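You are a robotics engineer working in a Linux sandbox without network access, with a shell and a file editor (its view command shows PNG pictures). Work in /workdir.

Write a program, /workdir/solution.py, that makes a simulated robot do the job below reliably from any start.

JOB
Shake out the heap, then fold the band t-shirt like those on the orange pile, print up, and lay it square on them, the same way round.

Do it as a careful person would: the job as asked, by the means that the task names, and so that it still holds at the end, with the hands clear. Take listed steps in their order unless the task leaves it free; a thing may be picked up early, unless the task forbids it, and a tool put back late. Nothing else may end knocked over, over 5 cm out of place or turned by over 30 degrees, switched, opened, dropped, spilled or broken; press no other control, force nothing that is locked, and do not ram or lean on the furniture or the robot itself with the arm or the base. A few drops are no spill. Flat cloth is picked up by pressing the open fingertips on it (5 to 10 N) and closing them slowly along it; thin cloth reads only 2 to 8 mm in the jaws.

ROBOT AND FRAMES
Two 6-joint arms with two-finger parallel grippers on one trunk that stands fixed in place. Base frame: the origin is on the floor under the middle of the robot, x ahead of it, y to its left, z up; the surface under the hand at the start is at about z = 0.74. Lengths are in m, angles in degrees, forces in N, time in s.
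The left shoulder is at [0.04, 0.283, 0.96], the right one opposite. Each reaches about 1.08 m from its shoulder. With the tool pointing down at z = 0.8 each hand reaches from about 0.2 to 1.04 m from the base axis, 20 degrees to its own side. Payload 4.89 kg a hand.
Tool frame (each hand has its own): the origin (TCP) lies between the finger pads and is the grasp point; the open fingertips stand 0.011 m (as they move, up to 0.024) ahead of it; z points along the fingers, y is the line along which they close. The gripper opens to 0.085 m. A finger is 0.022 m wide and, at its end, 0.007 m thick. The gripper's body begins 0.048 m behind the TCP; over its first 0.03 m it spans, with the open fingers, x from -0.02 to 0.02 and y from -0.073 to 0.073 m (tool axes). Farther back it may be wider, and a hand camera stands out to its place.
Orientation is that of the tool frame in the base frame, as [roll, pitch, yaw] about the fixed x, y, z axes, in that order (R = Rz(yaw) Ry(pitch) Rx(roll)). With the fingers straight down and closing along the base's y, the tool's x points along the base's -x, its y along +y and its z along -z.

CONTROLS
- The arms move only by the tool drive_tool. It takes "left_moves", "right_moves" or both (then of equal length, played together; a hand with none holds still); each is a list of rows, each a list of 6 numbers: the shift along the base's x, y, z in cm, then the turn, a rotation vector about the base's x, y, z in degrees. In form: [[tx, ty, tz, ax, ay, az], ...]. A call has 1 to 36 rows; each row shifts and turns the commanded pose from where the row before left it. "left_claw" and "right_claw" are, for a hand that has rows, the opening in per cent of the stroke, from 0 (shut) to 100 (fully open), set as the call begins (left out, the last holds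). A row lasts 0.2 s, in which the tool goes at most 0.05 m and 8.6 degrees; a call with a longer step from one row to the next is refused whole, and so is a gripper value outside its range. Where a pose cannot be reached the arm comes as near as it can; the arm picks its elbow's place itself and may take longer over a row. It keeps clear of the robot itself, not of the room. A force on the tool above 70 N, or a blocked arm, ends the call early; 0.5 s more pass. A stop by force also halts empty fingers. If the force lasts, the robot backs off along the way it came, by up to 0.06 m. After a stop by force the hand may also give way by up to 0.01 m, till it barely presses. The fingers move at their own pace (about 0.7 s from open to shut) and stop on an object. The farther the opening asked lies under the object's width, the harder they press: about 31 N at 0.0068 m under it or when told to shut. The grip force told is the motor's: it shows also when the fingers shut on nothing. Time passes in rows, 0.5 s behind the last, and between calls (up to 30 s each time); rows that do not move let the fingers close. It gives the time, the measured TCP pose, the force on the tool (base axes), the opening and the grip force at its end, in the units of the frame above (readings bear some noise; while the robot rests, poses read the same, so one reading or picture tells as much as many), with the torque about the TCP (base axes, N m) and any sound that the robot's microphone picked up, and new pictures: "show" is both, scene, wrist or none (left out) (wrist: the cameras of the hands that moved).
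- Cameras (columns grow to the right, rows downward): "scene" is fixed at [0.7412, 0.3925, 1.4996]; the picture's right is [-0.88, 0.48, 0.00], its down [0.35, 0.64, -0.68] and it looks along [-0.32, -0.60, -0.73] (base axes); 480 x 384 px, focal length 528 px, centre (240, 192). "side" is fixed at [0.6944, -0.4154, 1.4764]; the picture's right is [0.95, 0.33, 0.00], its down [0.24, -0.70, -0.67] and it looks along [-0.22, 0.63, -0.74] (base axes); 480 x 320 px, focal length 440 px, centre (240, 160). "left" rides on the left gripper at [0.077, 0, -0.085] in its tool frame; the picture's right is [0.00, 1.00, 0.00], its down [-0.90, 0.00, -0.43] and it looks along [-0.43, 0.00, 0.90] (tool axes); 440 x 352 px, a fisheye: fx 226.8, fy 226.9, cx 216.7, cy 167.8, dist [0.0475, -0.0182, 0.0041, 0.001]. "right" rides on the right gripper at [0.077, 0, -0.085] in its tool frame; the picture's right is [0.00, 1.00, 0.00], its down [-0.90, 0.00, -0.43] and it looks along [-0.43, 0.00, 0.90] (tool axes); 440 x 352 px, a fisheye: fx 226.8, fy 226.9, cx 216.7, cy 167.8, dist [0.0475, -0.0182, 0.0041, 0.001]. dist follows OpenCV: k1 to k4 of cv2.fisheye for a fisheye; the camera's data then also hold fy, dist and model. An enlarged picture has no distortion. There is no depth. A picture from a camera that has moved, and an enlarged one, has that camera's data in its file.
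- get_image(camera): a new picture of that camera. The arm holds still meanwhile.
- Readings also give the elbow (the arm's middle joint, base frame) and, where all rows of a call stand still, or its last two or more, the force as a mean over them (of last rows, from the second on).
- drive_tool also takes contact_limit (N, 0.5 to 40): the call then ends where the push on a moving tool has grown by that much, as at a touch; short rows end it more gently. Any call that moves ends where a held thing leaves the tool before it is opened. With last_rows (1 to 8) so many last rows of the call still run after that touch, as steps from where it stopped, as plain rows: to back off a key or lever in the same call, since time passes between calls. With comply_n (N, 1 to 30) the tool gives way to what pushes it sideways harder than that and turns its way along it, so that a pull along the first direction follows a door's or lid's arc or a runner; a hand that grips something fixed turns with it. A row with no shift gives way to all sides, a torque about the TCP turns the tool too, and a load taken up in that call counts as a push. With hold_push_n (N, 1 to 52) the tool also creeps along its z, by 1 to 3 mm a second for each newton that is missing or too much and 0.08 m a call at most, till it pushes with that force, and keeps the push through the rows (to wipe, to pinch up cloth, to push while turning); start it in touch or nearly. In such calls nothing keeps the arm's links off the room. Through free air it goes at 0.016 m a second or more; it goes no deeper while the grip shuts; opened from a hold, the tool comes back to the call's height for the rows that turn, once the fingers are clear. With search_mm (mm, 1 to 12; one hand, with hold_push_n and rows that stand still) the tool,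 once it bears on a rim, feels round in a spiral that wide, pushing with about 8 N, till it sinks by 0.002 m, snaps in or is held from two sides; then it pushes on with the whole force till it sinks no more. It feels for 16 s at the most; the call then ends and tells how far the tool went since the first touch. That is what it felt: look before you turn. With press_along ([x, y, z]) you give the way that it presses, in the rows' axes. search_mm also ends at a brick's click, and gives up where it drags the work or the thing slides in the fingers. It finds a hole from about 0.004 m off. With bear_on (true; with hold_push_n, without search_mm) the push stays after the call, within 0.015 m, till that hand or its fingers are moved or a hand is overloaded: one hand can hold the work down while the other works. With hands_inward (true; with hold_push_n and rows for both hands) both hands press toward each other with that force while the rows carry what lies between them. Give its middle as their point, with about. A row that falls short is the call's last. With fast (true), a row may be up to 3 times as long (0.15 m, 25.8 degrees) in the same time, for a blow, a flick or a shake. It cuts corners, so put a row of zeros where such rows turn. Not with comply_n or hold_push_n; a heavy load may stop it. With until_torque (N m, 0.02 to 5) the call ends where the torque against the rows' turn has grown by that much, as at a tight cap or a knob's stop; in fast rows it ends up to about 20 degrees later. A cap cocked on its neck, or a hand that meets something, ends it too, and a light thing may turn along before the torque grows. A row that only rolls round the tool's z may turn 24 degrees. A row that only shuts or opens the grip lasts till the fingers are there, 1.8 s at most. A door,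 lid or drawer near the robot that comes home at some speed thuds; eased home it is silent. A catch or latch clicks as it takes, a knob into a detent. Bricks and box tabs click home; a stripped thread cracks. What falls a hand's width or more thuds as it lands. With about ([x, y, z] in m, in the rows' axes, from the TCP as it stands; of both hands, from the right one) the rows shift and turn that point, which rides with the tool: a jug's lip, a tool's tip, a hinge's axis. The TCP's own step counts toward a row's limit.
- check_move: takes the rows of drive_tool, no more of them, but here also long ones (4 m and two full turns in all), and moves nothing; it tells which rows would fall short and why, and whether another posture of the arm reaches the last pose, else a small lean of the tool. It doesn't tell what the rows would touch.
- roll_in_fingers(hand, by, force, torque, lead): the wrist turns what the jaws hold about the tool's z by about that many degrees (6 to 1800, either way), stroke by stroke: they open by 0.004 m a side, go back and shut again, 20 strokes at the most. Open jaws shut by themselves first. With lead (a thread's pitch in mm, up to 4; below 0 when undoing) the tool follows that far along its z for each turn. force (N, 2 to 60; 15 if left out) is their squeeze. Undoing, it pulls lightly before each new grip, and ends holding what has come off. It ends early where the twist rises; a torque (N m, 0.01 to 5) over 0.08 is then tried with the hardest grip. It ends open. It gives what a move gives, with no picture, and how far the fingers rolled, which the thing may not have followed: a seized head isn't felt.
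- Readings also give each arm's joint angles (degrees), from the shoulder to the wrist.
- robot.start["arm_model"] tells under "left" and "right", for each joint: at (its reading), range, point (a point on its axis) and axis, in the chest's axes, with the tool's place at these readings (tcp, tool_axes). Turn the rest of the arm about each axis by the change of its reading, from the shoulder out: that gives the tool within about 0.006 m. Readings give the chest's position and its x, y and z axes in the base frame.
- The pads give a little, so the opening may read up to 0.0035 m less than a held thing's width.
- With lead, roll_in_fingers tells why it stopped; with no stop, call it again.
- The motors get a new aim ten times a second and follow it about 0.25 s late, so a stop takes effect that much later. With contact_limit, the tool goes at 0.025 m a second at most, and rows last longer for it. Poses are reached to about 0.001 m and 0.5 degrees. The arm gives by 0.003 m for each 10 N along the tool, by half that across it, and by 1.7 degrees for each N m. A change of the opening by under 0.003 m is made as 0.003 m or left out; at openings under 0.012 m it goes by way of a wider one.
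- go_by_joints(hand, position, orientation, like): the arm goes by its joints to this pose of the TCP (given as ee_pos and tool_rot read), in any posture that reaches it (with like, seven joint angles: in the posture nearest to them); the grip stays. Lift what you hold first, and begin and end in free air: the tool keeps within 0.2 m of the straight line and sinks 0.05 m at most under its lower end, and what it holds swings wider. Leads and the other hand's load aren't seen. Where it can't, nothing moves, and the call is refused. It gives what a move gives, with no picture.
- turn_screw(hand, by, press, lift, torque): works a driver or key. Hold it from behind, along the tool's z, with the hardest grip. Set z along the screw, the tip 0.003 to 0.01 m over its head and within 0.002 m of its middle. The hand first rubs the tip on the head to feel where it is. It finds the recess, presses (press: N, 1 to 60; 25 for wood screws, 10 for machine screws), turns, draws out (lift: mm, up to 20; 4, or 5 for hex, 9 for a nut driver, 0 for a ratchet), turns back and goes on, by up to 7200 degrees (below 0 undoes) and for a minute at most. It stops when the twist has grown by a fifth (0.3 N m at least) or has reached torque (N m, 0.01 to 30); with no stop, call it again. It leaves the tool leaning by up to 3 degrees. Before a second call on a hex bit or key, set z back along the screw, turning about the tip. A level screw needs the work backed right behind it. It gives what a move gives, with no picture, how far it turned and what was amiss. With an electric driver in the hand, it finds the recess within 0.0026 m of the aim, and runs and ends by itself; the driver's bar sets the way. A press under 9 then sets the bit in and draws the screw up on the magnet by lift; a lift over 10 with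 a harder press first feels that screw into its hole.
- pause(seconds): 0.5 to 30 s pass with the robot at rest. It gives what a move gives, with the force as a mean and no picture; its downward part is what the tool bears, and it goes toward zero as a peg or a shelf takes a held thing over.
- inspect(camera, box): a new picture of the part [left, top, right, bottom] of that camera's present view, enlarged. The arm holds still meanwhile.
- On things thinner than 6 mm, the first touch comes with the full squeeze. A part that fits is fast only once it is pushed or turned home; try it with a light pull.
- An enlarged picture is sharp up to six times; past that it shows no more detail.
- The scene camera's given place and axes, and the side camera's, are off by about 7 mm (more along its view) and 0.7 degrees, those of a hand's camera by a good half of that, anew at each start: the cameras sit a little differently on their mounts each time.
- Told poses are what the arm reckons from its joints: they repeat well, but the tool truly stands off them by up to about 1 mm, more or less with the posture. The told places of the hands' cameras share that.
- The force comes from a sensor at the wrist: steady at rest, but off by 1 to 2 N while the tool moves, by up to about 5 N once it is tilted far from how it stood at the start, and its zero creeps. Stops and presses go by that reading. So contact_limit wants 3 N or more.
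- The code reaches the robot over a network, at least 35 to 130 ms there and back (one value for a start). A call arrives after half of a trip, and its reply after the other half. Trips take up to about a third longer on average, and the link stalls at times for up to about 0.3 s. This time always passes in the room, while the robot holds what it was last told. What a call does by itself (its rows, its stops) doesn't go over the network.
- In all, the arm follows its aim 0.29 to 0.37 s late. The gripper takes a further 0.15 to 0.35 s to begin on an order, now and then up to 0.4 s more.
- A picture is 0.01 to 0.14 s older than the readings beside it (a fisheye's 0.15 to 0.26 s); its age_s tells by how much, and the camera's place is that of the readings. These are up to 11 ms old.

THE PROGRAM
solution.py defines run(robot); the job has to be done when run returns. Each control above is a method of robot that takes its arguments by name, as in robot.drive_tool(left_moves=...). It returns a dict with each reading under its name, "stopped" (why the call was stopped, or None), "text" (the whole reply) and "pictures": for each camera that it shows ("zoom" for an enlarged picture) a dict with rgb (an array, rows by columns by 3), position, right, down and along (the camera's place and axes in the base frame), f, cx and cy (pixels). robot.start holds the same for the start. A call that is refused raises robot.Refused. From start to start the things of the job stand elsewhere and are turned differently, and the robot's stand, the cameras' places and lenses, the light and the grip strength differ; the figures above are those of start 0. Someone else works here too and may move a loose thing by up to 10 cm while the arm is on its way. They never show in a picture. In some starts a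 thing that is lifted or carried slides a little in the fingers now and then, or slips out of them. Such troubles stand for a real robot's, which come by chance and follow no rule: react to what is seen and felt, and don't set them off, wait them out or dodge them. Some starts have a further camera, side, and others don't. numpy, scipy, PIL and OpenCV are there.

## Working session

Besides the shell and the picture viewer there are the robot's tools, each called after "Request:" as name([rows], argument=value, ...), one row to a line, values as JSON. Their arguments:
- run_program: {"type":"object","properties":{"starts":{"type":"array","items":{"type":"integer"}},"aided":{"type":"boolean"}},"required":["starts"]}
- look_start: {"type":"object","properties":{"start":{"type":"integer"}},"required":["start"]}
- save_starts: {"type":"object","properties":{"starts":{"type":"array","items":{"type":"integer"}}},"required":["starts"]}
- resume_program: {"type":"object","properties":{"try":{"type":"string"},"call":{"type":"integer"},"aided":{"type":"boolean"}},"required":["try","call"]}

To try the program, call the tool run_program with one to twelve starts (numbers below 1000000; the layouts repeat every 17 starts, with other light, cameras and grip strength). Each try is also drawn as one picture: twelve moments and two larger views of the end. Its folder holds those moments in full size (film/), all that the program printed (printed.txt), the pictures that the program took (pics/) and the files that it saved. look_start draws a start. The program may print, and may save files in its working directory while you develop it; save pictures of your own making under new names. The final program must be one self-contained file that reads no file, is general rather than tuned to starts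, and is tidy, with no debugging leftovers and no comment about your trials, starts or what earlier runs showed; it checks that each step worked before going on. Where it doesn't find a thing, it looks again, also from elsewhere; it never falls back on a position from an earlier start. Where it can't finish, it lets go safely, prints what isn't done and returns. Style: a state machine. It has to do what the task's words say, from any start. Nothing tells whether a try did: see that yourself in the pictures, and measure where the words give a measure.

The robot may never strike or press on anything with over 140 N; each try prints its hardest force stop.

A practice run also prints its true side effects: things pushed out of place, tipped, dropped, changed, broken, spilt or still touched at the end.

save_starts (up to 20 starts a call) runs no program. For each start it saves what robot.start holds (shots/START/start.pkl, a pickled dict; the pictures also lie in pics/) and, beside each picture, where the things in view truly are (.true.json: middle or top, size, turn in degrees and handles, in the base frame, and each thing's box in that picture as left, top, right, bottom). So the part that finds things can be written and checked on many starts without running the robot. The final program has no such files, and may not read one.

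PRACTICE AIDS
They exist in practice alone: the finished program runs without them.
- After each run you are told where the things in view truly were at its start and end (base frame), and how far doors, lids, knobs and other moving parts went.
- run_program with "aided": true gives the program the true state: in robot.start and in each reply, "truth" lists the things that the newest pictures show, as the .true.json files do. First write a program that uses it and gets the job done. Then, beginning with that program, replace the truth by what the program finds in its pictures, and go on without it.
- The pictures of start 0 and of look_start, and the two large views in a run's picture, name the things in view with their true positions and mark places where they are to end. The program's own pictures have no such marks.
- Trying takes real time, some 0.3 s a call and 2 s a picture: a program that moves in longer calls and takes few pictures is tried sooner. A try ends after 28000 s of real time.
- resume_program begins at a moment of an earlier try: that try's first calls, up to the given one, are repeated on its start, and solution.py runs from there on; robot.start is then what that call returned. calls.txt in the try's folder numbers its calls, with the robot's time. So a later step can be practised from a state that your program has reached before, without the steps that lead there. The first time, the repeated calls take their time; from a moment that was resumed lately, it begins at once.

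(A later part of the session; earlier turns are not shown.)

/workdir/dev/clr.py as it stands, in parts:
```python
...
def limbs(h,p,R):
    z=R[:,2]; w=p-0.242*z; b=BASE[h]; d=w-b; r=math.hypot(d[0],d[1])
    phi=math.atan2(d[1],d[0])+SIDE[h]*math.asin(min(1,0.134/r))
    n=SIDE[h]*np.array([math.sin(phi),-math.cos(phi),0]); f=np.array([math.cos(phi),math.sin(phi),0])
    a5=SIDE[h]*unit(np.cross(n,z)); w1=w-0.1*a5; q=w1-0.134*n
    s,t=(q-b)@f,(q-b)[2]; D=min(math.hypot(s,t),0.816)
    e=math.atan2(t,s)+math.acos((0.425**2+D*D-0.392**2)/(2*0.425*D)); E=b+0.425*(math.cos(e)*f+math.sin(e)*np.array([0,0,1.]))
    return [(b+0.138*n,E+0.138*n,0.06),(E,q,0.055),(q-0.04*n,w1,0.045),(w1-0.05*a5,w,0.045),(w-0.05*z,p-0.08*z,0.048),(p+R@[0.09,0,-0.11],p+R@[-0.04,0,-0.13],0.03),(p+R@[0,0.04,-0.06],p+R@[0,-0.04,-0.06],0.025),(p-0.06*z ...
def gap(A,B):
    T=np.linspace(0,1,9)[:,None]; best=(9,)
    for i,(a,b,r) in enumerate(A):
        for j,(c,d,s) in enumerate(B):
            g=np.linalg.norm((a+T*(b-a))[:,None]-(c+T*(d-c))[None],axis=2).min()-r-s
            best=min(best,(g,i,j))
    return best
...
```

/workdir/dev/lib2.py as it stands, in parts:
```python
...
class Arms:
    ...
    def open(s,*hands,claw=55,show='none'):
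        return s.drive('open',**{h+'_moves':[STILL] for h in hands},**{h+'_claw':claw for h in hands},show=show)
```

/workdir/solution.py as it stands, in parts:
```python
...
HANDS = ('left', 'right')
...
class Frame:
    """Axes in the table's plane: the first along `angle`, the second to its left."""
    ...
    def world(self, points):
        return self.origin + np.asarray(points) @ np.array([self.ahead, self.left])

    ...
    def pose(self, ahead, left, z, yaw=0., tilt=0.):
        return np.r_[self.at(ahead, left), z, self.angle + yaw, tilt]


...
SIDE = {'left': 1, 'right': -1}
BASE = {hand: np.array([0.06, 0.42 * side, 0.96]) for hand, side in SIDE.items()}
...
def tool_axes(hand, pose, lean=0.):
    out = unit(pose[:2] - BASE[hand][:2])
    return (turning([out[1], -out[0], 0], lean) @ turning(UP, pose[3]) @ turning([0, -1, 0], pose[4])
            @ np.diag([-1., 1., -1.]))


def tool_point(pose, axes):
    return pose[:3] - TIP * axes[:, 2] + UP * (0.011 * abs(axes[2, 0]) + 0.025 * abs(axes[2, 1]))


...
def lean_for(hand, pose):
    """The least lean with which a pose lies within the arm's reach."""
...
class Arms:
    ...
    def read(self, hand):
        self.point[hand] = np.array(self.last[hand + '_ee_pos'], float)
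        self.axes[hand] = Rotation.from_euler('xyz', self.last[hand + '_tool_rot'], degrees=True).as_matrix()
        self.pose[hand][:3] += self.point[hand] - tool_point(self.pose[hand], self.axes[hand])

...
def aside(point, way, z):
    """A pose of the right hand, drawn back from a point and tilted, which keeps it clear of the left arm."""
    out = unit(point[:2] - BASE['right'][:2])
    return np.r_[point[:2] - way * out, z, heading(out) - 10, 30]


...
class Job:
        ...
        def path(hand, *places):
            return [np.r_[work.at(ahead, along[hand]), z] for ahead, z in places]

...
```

```bash
cd /workdir && grep -h -E '\* assess|\* flat' runs/01[36]_start*/log.txt | awk '{print $2,$3,$4,$5,$6,$7}' | sort -k1,1 -k3,3n | column -c 200; cat dev/mock2.py; cat dev/mock.py | head -80
```

```text
"""Kinematic stand-in with drawn pictures."""
import pickle, json, sys, numpy as np, cv2, math, time
from scipy.spatial.transform import Rotation
from clr import limbs,gap
from lib1 import LAY
PILE={0:(.476,.592,-18),1:(.9,.13,-45),2:(.472,.507,1),3:(.544,.501,12),4:(.448,.536,10),5:(.485,.366,-9),6:(.55,.48,0),7:(.467,.699,-15),8:(.491,.676,-5),9:(.459,.573,17),10:(.521,.648,16),11:(.568,.542,0),12:(.453,.672,-3),13:(.466,.724,0),14:(.528,.401,0),15:(.478,.573,18),16:(.674,.418,10)}
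def tf(o,a,P):
    c,s=math.cos(math.radians(a)),math.sin(math.radians(a)); return np.array(o)+np.array(P,float)@np.array([[c,s],[-s,c]])
rows,cols=np.mgrid[:352,:440]; x=(cols-216.7)/226.8; y=(rows-167.8)/226.9; td=np.hypot(x,y)+1e-9; t=td.copy(); K=[0.0475,-0.0182,0.0041,0.001]
for _ in range(8): t=td/(1+t*t*np.polyval(K[::-1],t*t))
RAY=np.dstack([np.sin(t)*x/td,np.sin(t)*y/td,np.cos(t)])
HALF=[(-0.02,0),(-.016,.045),(0,.08),(-.06,.214),(-.163,.384),(-.28,.31),(-.273,.26),(-.36,.25),(-.685,.25)]
class Mock:
    class Refused(Exception): pass
    def __init__(s,k):
        s.k=k; s.start=pickle.load(open(f'/workdir/shots/{k}/start.pkl','rb')); s.st=dict(s.start); s.st['text']=''; s.T=(LAY[k][1:],-45 if k==1 else 0); s.stage='survey'; s.job=None
    def world(s):
        f=sys._getframe(); names=[]
        while f:
            names.append(f.f_code.co_name)
            if type(f.f_locals.get('self')).__name__=='Job': s.job=f.f_locals['self']
            f=f.f_back
        im=np.full((700,700,3),(110,90,75),np.uint8); px=lambda P:np.int32(np.round((P-[-0.4,-1.3])/0.004))
        T=lambda P:tf(*s.T,P); fill=lambda P,c:cv2.fillPoly(im,[px(P)],c); O=(200,120,40); W=(235,230,220)
        fill(T([(.59,-2),(2,-2),(2,2),(.59,2)]),(70,30,55)); fill(T([(0,0),(0,-.4),(.59,-.4),(.59,1.5),(-.25,1.5),(-.25,0)]),(140,140,145))
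        rect=lambda a,b,c,d:[(a,c),(b,c),(b,d),(a,d)]; p=PILE[s.k]
        J=s.job
        if J is not None and J.trail: p=(*(J.pile.origin+(0.005,0)),J.pile.angle)
        fill(tf(p[:2],p[2],rect(-.186,.186,-.146,.146)),O); fill(tf(p[:2],p[2],rect(-.07,0,-.07,.07)),W)
        if s.job is not None and s.job.table is not None and 'survey' not in names and s.k==1: T=s.job.work.world
        if s.stage=='pack':
            v=J.table.local(s.place)[1]; fill(T(rect(.05,.33,v-.175,v+.175)),O); fill(T(rect(.12,.26,v,v+.07)),W)
        elif s.stage=='strip': fill(T([(.05,-.32),(.33,-.32),(.33,.34),(.27,.365),(.11,.365),(.05,.34)]),O)
        elif s.stage=='flat': fill(T(tf((.275,.365),88,HALF+[(-.685,-.14),(-.03,-.14),(0,-.08),(-.016,-.045)])),O)
        elif s.stage=='done': pass
        elif 'find_shoulder' in names or 'shake' in names:
            fill(T(tf((.155,.345),142,HALF+[(-.1,-.3),(0,-.08),(-.016,-.045)])),O); fill(T(tf((.155,.345),142,rect(-.22,-.16,0,.06))),W)
        elif 'take_tail' in names or ('lift' in names and s.st['left_ee_pos'][2]>1.1 and s.st['left_opening']<0.01):
            v=-LAY[s.k][2] if s.k!=1 else 0; fill(T([(.21,v+.03),(.28,v+.15),(.33,v+.5),(.22,v+.5),(.12,v+.12)]),O)
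        elif 'check' not in names: fill(T([(.12,.08),(.17,-.12),(.33,-.1),(.35,.05),(.2,.07)]),O)
        return im
    def pic(s,h):
        R=Rotation.from_euler('xyz',s.st[h+'_tool_rot'],degrees=True).as_matrix(); p=np.array(s.st[h+'_ee_pos'])+R@[0.077,0,-0.085]
        A=np.array([R@v for v in ([0,1,0],[-.903,0,-.43],[-.43,0,.903])]); d=RAY@A; k=(0.745-p[2])/np.minimum(d[...,2],-1e-3)
        im=cv2.remap(s.world(),np.float32((p[0]+k*d[...,0]+0.4)/0.004),np.float32((p[1]+k*d[...,1]+1.3)/0.004),cv2.INTER_LINEAR)
        for P in ([(135,205),(170,205),(170,260),(100,352),(0,352),(0,280),(100,250)],[(305,205),(270,205),(270,260),(340,352),(440,352),(440,280),(340,250)]): cv2.fillPoly(im,[np.int32(P)],(30,30,30))
        return dict(rgb=im,position=p,right=A[0],down=A[1],along=A[2],f=226.8,fy=226.9,cx=216.7,cy=167.8,dist=K,model='fisheye')
    def drive_tool(s,**kw):
        f=sys._getframe(); names=[]
        while f: names.append(f.f_code.co_name); f=f.f_back
        if 'release' in names:
            for a,b in (('shake','flat'),('fold_side','strip'),('fold_length','pack'),('carry','done')):
                if a in names: s.stage=b; s.place=None
        if s.stage=='pack' and s.place is None and 'assess' in names: s.place=s.job.shirt.copy()
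        s.st=dict(s.st); n={len(kw[h+'_moves']) for h in ('left','right') if h+'_moves' in kw}; assert len(n)==1; n=n.pop(); assert 1<=n<=36
        p={h:np.array(s.st[h+'_ee_pos'],float) for h in ('left','right')}; R={h:Rotation.from_euler('xyz',s.st[h+'_tool_rot'],degrees=True) for h in p}
        f=3 if kw.get('fast') else 1; worst=(9,); low=9; far=0; j6=0
        mid=p['right']+kw['about'] if 'about' in kw else None
        for j in range(n):
            if mid is not None:
                r=kw['right_moves'][j]; Q=Rotation.from_rotvec(r[3:],degrees=True)
                for h in p: p[h]=mid+Q.apply(p[h]-mid)
                mid=mid+np.array(r[:3])/100
            for h in p:
                if h+'_moves' not in kw: assert h+'_claw' not in kw; continue
                r=kw[h+'_moves'][j]; assert np.linalg.norm(r[:3])<=5*f and np.linalg.norm(r[3:])<=8.6*f,r
                p[h]=p[h]+np.array(r[:3])/100*(0.7 if kw.get('contact_limit',9)<5 else 0.3 if 'contact_limit' in kw else 1); R[h]=Rotation.from_rotvec(r[3:],degrees=True)*R[h]
                low=min(low,(p[h]+R[h].apply([0.115,0,-0.09]))[2]); L=limbs(h,p[h],R[h].as_matrix()); far=max(far,np.linalg.norm(L[1][1]-L[8][1]))
            worst=min(worst,gap(*[limbs(h,p[h],R[h].as_matrix()) for h in p]))
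        for h in p:
            s.st[h+'_ee_pos']=[round(float(x),4) for x in p[h]]; s.st[h+'_tool_rot']=list(R[h].as_euler('xyz',degrees=True))
            if h+'_claw' in kw: s.st[h+'_opening']=kw[h+'_claw']*0.00085 or 0.003; s.st[h+'_finger_force']=0 if kw[h+'_claw'] else 20
        s.st['clock']=round(s.st['clock']+0.2*n+0.75,1); s.st['pictures']={h:s.pic(h) for h in p if h+'_moves' in kw} if kw.get('show','none')!='none' else {}
        s.st['stopped']='touch' if 'contact_limit' in kw else None
        s.st['text']=(f'GAP {worst[0]:.3f} {worst[1:]}' if worst[0]<0.05 else '')+(f' LOW {low:.3f}' if low<0.78 else '')+(f' FAR {far:.3f}' if far>0.808 else '')
        return s.st
    def get_image(s,camera): return dict(s.st,pictures={camera:s.pic(camera) if camera in ('left','right') else s.start['pictures'][camera]})
    def inspect(s,camera,box): return dict(s.st,pictures={})
    def pause(s,seconds): return s.st
    def check_move(s,**kw): return dict(text='ok')
if __name__=='__main__':
  for k in map(int,sys.argv[1:]):
    g={}; exec(open('/workdir/solution.py').read(),g); m=Mock(k); t=time.time(); g['run'](m); g['LOG'].close(); print(k,'clock',m.st['clock'],'cpu',round(time.time()-t,1))
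    for l in open('log.txt'):
        if any(w in l for w in ('GAP','LOW','FAR ')): print('   ',l[:34].strip(),'...',l[l.rindex('ff '):].strip())
        elif any(w in l for w in ('shift','TROUBLE')): print('   ',l.strip())
"""Kinematic stand-in for the robot: checks row limits, arm gaps and heights."""
import pickle, json, sys, numpy as np
from scipy.spatial.transform import Rotation
from clr import limbs,gap
class Mock:
    class Refused(Exception): pass
    def __init__(s,k):
        s.start=pickle.load(open(f'/workdir/shots/{k}/start.pkl','rb')); s.start['truth']=json.load(open(f'/workdir/shots/{k}/pics/000_right.true.json'))['things']
        s.st=dict(s.start); s.st['text']=''
    def drive_tool(s,**kw):
        s.st=dict(s.st); n={len(kw[h+'_moves']) for h in ('left','right') if h+'_moves' in kw}; assert len(n)==1; n=n.pop(); assert 1<=n<=36
        p={h:np.array(s.st[h+'_ee_pos'],float) for h in ('left','right')}; R={h:Rotation.from_euler('xyz',s.st[h+'_tool_rot'],degrees=True) for h in p}
        f=3 if kw.get('fast') else 1; worst=(9,); low=9
        for j in range(n):
            for h in p:
                if h+'_moves' not in kw: assert h+'_claw' not in kw; continue
                r=kw[h+'_moves'][j]; assert np.linalg.norm(r[:3])<=5*f and np.linalg.norm(r[3:])<=8.6*f,r
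                p[h]=p[h]+np.array(r[:3])/100*(0.5 if 'contact_limit' in kw else 1); R[h]=Rotation.from_rotvec(r[3:],degrees=True)*R[h]
                low=min(low,(p[h]+R[h].apply([0.115,0,-0.09]))[2])
            worst=min(worst,gap(*[limbs(h,p[h],R[h].as_matrix()) for h in p]))
        for h in p: s.st[h+'_ee_pos']=[round(float(x),4) for x in p[h]]; s.st[h+'_tool_rot']=list(R[h].as_euler('xyz',degrees=True))
        s.st['clock']=round(s.st['clock']+0.2*n+0.75,1); s.st['pictures']=s.start['pictures'] if kw.get('show','none')!='none' else {}
        s.st['text']=(f'GAP {worst[0]:.3f} {worst[1:]}' if worst[0]<0.04 else '')+(f' LOW {low:.3f}' if low<0.78 else '')
        return s.st
    def get_image(s,camera): return dict(s.st,pictures={camera:s.start['pictures'][camera]},truth=[])
    def inspect(s,camera,box): return dict(s.st,pictures={'zoom':s.start['pictures']['scene']},truth=[])
    def pause(s,seconds): return s.stbash: column: command not found
```

```bash
cd /workdir && grep -h -E '\* assess' runs/01[36]_start*/log.txt | awk '{print $4,$5,$6,$3}' | sort -n | paste - - - - -; grep -h -E '\* flat' runs/01[36]_start*/log.txt | awk '{print $3}' | sort -n | tr '\n' ' '; cat dev/clr.py; cat dev/g5.py | head -30; cat runs/016_start4/printed.txt; tail -5 runs/016_start4/calls.txt | cut -c1-200
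```

```text
0.315 0.342 0.863 93.6	0.323 0.291 0.905 88.5	0.327 0.288 0.91 90.0	0.334 0.286 0.916 95.2	0.336 0.276 0.893 90.0
0.336 0.289 0.927 91.3	0.337 0.27 0.627 95.8	0.337 0.289 0.924 96.7	0.339 0.285 0.932 90.0	0.339 0.288 0.922 90.0
0.342 0.289 0.928 92.0	0.343 0.3 0.928 81.9	0.344 0.301 0.905 99.2	0.347 0.273 0.908 85.8	0.348 0.301 0.919 85.1
0.351 0.289 0.928 85.2	0.351 0.295 0.914 86.2	0.353 0.304 0.893 84.1	0.354 0.283 0.913 86.8	0.359 0.304 0.913 84.3
0.362 0.301 0.887 84.3	0.368 0.317 0.864 85.2	0.383 0.218 0.514 69.6	0.455 0.184 0.727 68.4	0.651 0.501 0.731 90.0
0.653 0.276 0.938 88.2	0.657 0.501 0.806 90.0	0.659 0.51 0.741 87.9	0.659 0.518 0.742 89.4	0.66 0.269 0.94 88.8
0.66 0.273 0.923 90.0	0.66 0.287 0.9 95.4	0.661 0.257 0.912 87.8	0.662 0.273 0.932 87.9	0.662 0.276 0.932 87.9
0.665 0.278 0.923 87.6	0.666 0.265 0.916 87.6	0.666 0.511 0.726 88.6	0.667 0.473 0.756 99.6	0.667 0.496 0.729 89.0
0.668 0.263 0.928 85.7	0.669 0.268 0.937 85.7	0.669 0.488 0.748 89.1	0.67 0.289 0.9 88.9	0.671 0.492 0.725 89.7
0.672 0.516 0.759 85.8	0.673 0.279 0.927 85.2	0.674 0.261 0.932 87.3	0.675 0.276 0.907 91.5	0.675 0.28 0.928 85.8
0.678 0.273 0.927 90.0	0.68 0.28 0.942 86.6	0.68 0.521 0.73 86.5	0.681 0.271 0.919 88.9	0.681 0.494 0.669 87.8
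0.681 0.497 0.708 91.1	0.681 0.525 0.713 88.6	0.682 0.282 0.915 88.4	0.683 0.495 0.739 87.2	0.684 0.512 0.735 85.4
0.685 0.277 0.908 85.2	0.685 0.503 0.698 88.4	0.686 0.505 0.727 86.0	0.688 0.519 0.746 86.3	0.695 0.506 0.711 87.5
0.696 0.503 0.729 85.3	0.696 0.525 0.713 87.8			
0.0045 0.0049 0.0058 0.0059 0.006 0.0063 0.0063 0.0063 0.0068 0.0075 0.0076 0.0077 0.0078 0.0079 0.008 0.0081 0.0082 0.0086 0.0087 0.0099 0.0103 0.0135 0.0187 0.0192 0.0208 from lib1 import *
def limbs(h,p,R):
    z=R[:,2]; w=p-0.242*z; b=BASE[h]; d=w-b; r=math.hypot(d[0],d[1])
    phi=math.atan2(d[1],d[0])+SIDE[h]*math.asin(min(1,0.134/r))
    n=SIDE[h]*np.array([math.sin(phi),-math.cos(phi),0]); f=np.array([math.cos(phi),math.sin(phi),0])
    a5=SIDE[h]*unit(np.cross(n,z)); w1=w-0.1*a5; q=w1-0.134*n
    s,t=(q-b)@f,(q-b)[2]; D=min(math.hypot(s,t),0.816)
    e=math.atan2(t,s)+math.acos((0.425**2+D*D-0.392**2)/(2*0.425*D)); E=b+0.425*(math.cos(e)*f+math.sin(e)*np.array([0,0,1.]))
    return [(b+0.138*n,E+0.138*n,0.06),(E,q,0.055),(q-0.04*n,w1,0.045),(w1-0.05*a5,w,0.045),(w-0.05*z,p-0.08*z,0.048),(p+R@[0.09,0,-0.11],p+R@[-0.04,0,-0.13],0.03),(p+R@[0,0.04,-0.06],p+R@[0,-0.04,-0.06],0.025),(p-0.06*z,p,0.02),(b-[0,0,0.16],b,0.075)]
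def gap(A,B):
    T=np.linspace(0,1,9)[:,None]; best=(9,)
    for i,(a,b,r) in enumerate(A):
        for j,(c,d,s) in enumerate(B):
            g=np.linalg.norm((a+T*(b-a))[:,None]-(c+T*(d-c))[None],axis=2).min()-r-s
            best=min(best,(g,i,j))
    return best
def lean2(h,pose,least):
    best=(9,0)
    for lean in range(least,100,3):
        s=stretch(h,pose[:3],orient(h,pose,lean)[:,2])
        if s<0.797: return lean,s
        best=min(best,(s,lean))
    return best[1],best[0]
if __name__=='__main__':
  for k in (0,5,6,12,13,16):
    _,X,Y=LAY[k]
    for far in HANDS:
      near=HANDS[1-HANDS.index(far)]
      for un in (0.04,):
        for least in (0,20):
          o=[]
          for v,z in ((0.30,0.77),(0.2,0.95),(0,1.05),(-0.2,0.93),(-0.30,0.79)):
            yaw={'left':-37 if far=='left' else -70,'right':50 if far=='left' else 70}
            P={far:np.r_[X+un+0.21,Y+v,z,yaw[far],0],near:np.r_[X+un,Y+v,z,yaw[near],0]}
            L={h:lean2(h,P[h],least if h==near else 0) for h in P}
            g=gap(*[limbs(h,P[h][:3],orient(h,P[h],L[h][0])) for h in HANDS])
            o.append(f"{g[0]:.2f}({g[1]}{g[2]}) l{L['left'][0]:2d}{'!' if L['left'][1]>0.81 else ' '}r{L['right'][0]:2d}{'!' if L['right'][1]>0.81 else ' '}")
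          print(k,far[0],least,'|'.join(o))
import numpy as np, itertools
g={}; exec(open('/workdir/solution.py').read(),g); globals().update({k:v for k,v in g.items() if not k.startswith('__') and k!='LAY'})
PL=[(0.627,0.259,-90),(0.617,0.369,-70),(0.631,0.317,-80),(0.579,0.337,-80),(0.564,0.388,-70),(0.555,0.448,-50),(0.48,0.3,-45),(0.48,0.3,-90),(0.48,0.3,0)]
for al,lt,ry,rt,rz in [(0,-7,0,7,.733),(0,0,0,0,.733),(0,-4,0,4,.733),(0.08,-4,0,4,.733),(-0.08,-4,0,4,.733),(0,-4,0,-4,.733),(0,-4,45,12,.744),(0,-4,90,15,.744),(0,-4,90,25,.744),(0,-4,70,20,.744)]:
    o=[]
    for x,y,a in PL:
        F=Frame((x,y),a); o.append(clearance({'left':F.pose(al,0.15,0.733,90,lt),'right':F.pose(al,-0.15,rz,90+ry,rt)}))
    print((al,lt,ry,rt),np.round(o,3))
final [-0.153 -0.157] [0.219 0.165] [0.017 0.01 ] 0.0087 [0.443 0.54 ] 10.1
74 175.3 s drive_tool
75 176.4 s drive_tool
76 178.2 s drive_tool
77 179.9 s drive_tool
78 180.0 s inspect
```

```bash
cd /workdir/dev && cat > /tmp/p.py <<'E'
import numpy as np,sys
sys.path.insert(0,'.')
from clr import limbs,gap
g={}; exec(open('/workdir/solution.py').read(),g); globals().update({k:v for k,v in g.items() if not k.startswith('__') and k!='LAY'})
def G(P):
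    A={h:tool_axes(h,P[h],lean_for(h,P[h])) for h in P}; r=gap(*[limbs(h,tool_point(P[h],A[h]),A[h]) for h in HANDS]); return f'{r[0]:.3f}{r[1:]}'
def bes(F,gp,h,t=3): return {k:F.pose(0,(0.135+0.011+gp)*SIDE[k],0.733+h,90,-t*SIDE[k]) for k in HANDS}
for name,x,y,a in (('9 fail',.689,.222,-95),('15 ok',.686,.245,-97.5),('15 fail',.688,.238,-99.2),('0 ok',.671,.208,-92.6)):
    F=Frame((x,y),a); L=bes(F,.04,.16)['left']; n=bes(F,.035,.02)['right']; p1=aside(n,.07,.81); p2=aside(n,.2,.88)
    print(name,[G({'left':L,'right':n+s*(p1-n)}) for s in (0,.3,.6,1)],[G({'left':L,'right':p1+s*(p2-p1)}) for s in (.3,.6,1)])
print()
for x,y,a in ((.689,.222,-95),(.66,.25,-86),(.67,.31,-78),(.62,.38,-65),(.45,.52,-18),(.49,.45,17),(.485,.366,-9)):
  for t in (3,8):
    F=Frame((x,y),a); lo=bes(F,.02,0,t); hi=bes(F,.03,.12,t); o=[G(bes(F,0,0,t)),G({'left':hi['left'],'right':lo['right']})]
    for sw in (15,25):
        W=hi['left'].copy(); W[:2]=BASE['left'][:2]+Frame((0,0),sw).world(W[:2]-BASE['left'][:2]); W[2]=1.0
        o+=['|']+[G({'left':W,'right':r}) for r in (lo['right'],hi['right'])]
    print((x,y,a),t,*o)
E
python /tmp/p.py
```

```text
9 fail ['0.049(0, 4)', '0.017(0, 4)', '0.019(0, 4)', '0.093(0, 4)'] ['0.112(0, 4)', '0.132(0, 4)', '0.152(0, 5)']
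15 ok ['0.058(0, 4)', '0.017(0, 4)', '0.008(0, 4)', '0.075(0, 4)'] ['0.094(0, 4)', '0.114(0, 4)', '0.136(0, 5)']
15 fail ['0.055(0, 4)', '0.014(0, 4)', '0.002(0, 4)', '0.071(0, 4)'] ['0.091(0, 4)', '0.110(0, 4)', '0.132(0, 5)']
0 ok ['0.065(0, 4)', '0.034(0, 4)', '0.044(0, 4)', '0.116(0, 4)'] ['0.135(0, 4)', '0.156(0, 4)', '0.175(0, 5)']

(0.689, 0.222, -95) 3 0.050(1, 4) 0.081(0, 4) | 0.113(0, 4) 0.036(0, 4) | 0.118(0, 4) 0.071(0, 4)
(0.689, 0.222, -95) 8 0.041(0, 4) 0.033(0, 4) | 0.083(0, 4) 0.009(0, 4) | 0.105(0, 4) 0.059(0, 4)
(0.66, 0.25, -86) 3 0.079(3, 4) 0.107(0, 4) | 0.128(0, 4) 0.061(0, 4) | 0.142(0, 4) 0.093(0, 4)
(0.66, 0.25, -86) 8 0.065(0, 4) 0.070(0, 4) | 0.088(0, 4) 0.029(0, 4) | 0.109(0, 4) 0.073(0, 4)
(0.67, 0.31, -78) 3 0.080(3, 4) 0.112(0, 4) | 0.135(0, 4) 0.070(0, 4) | 0.148(0, 4) 0.102(0, 4)
(0.67, 0.31, -78) 8 0.070(0, 4) 0.077(0, 4) | 0.098(0, 4) 0.040(0, 4) | 0.116(0, 4) 0.083(0, 4)
(0.62, 0.38, -65) 3 0.083(3, 4) 0.126(0, 4) | 0.136(0, 3) 0.087(0, 4) | 0.138(0, 3) 0.103(0, 4)
(0.62, 0.38, -65) 8 0.084(0, 4) 0.096(0, 4) | 0.112(0, 4) 0.062(0, 4) | 0.117(0, 4) 0.085(0, 4)
(0.45, 0.52, -18) 3 0.072(0, 3) 0.078(0, 3) | 0.079(0, 2) 0.081(0, 3) | 0.083(0, 3) 0.083(0, 6)
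(0.45, 0.52, -18) 8 0.077(0, 3) 0.084(0, 2) | 0.084(0, 3) 0.087(0, 3) | 0.088(0, 3) 0.081(0, 6)
(0.49, 0.45, 17) 3 0.118(5, 5) 0.189(5, 5) | 0.212(0, 3) 0.216(0, 3) | 0.216(0, 3) 0.217(0, 3)
(0.49, 0.45, 17) 8 0.144(5, 5) 0.215(5, 5) | 0.228(0, 3) 0.231(0, 3) | 0.234(0, 3) 0.235(0, 3)
(0.485, 0.366, -9) 3 0.118(5, 5) 0.189(5, 5) | 0.205(0, 2) 0.204(0, 6) | 0.207(0, 3) 0.201(0, 6)
(0.485, 0.366, -9) 8 0.144(5, 5) 0.215(5, 5) | 0.217(0, 3) 0.205(0, 6) | 0.220(0, 4) 0.204(0, 6)
```

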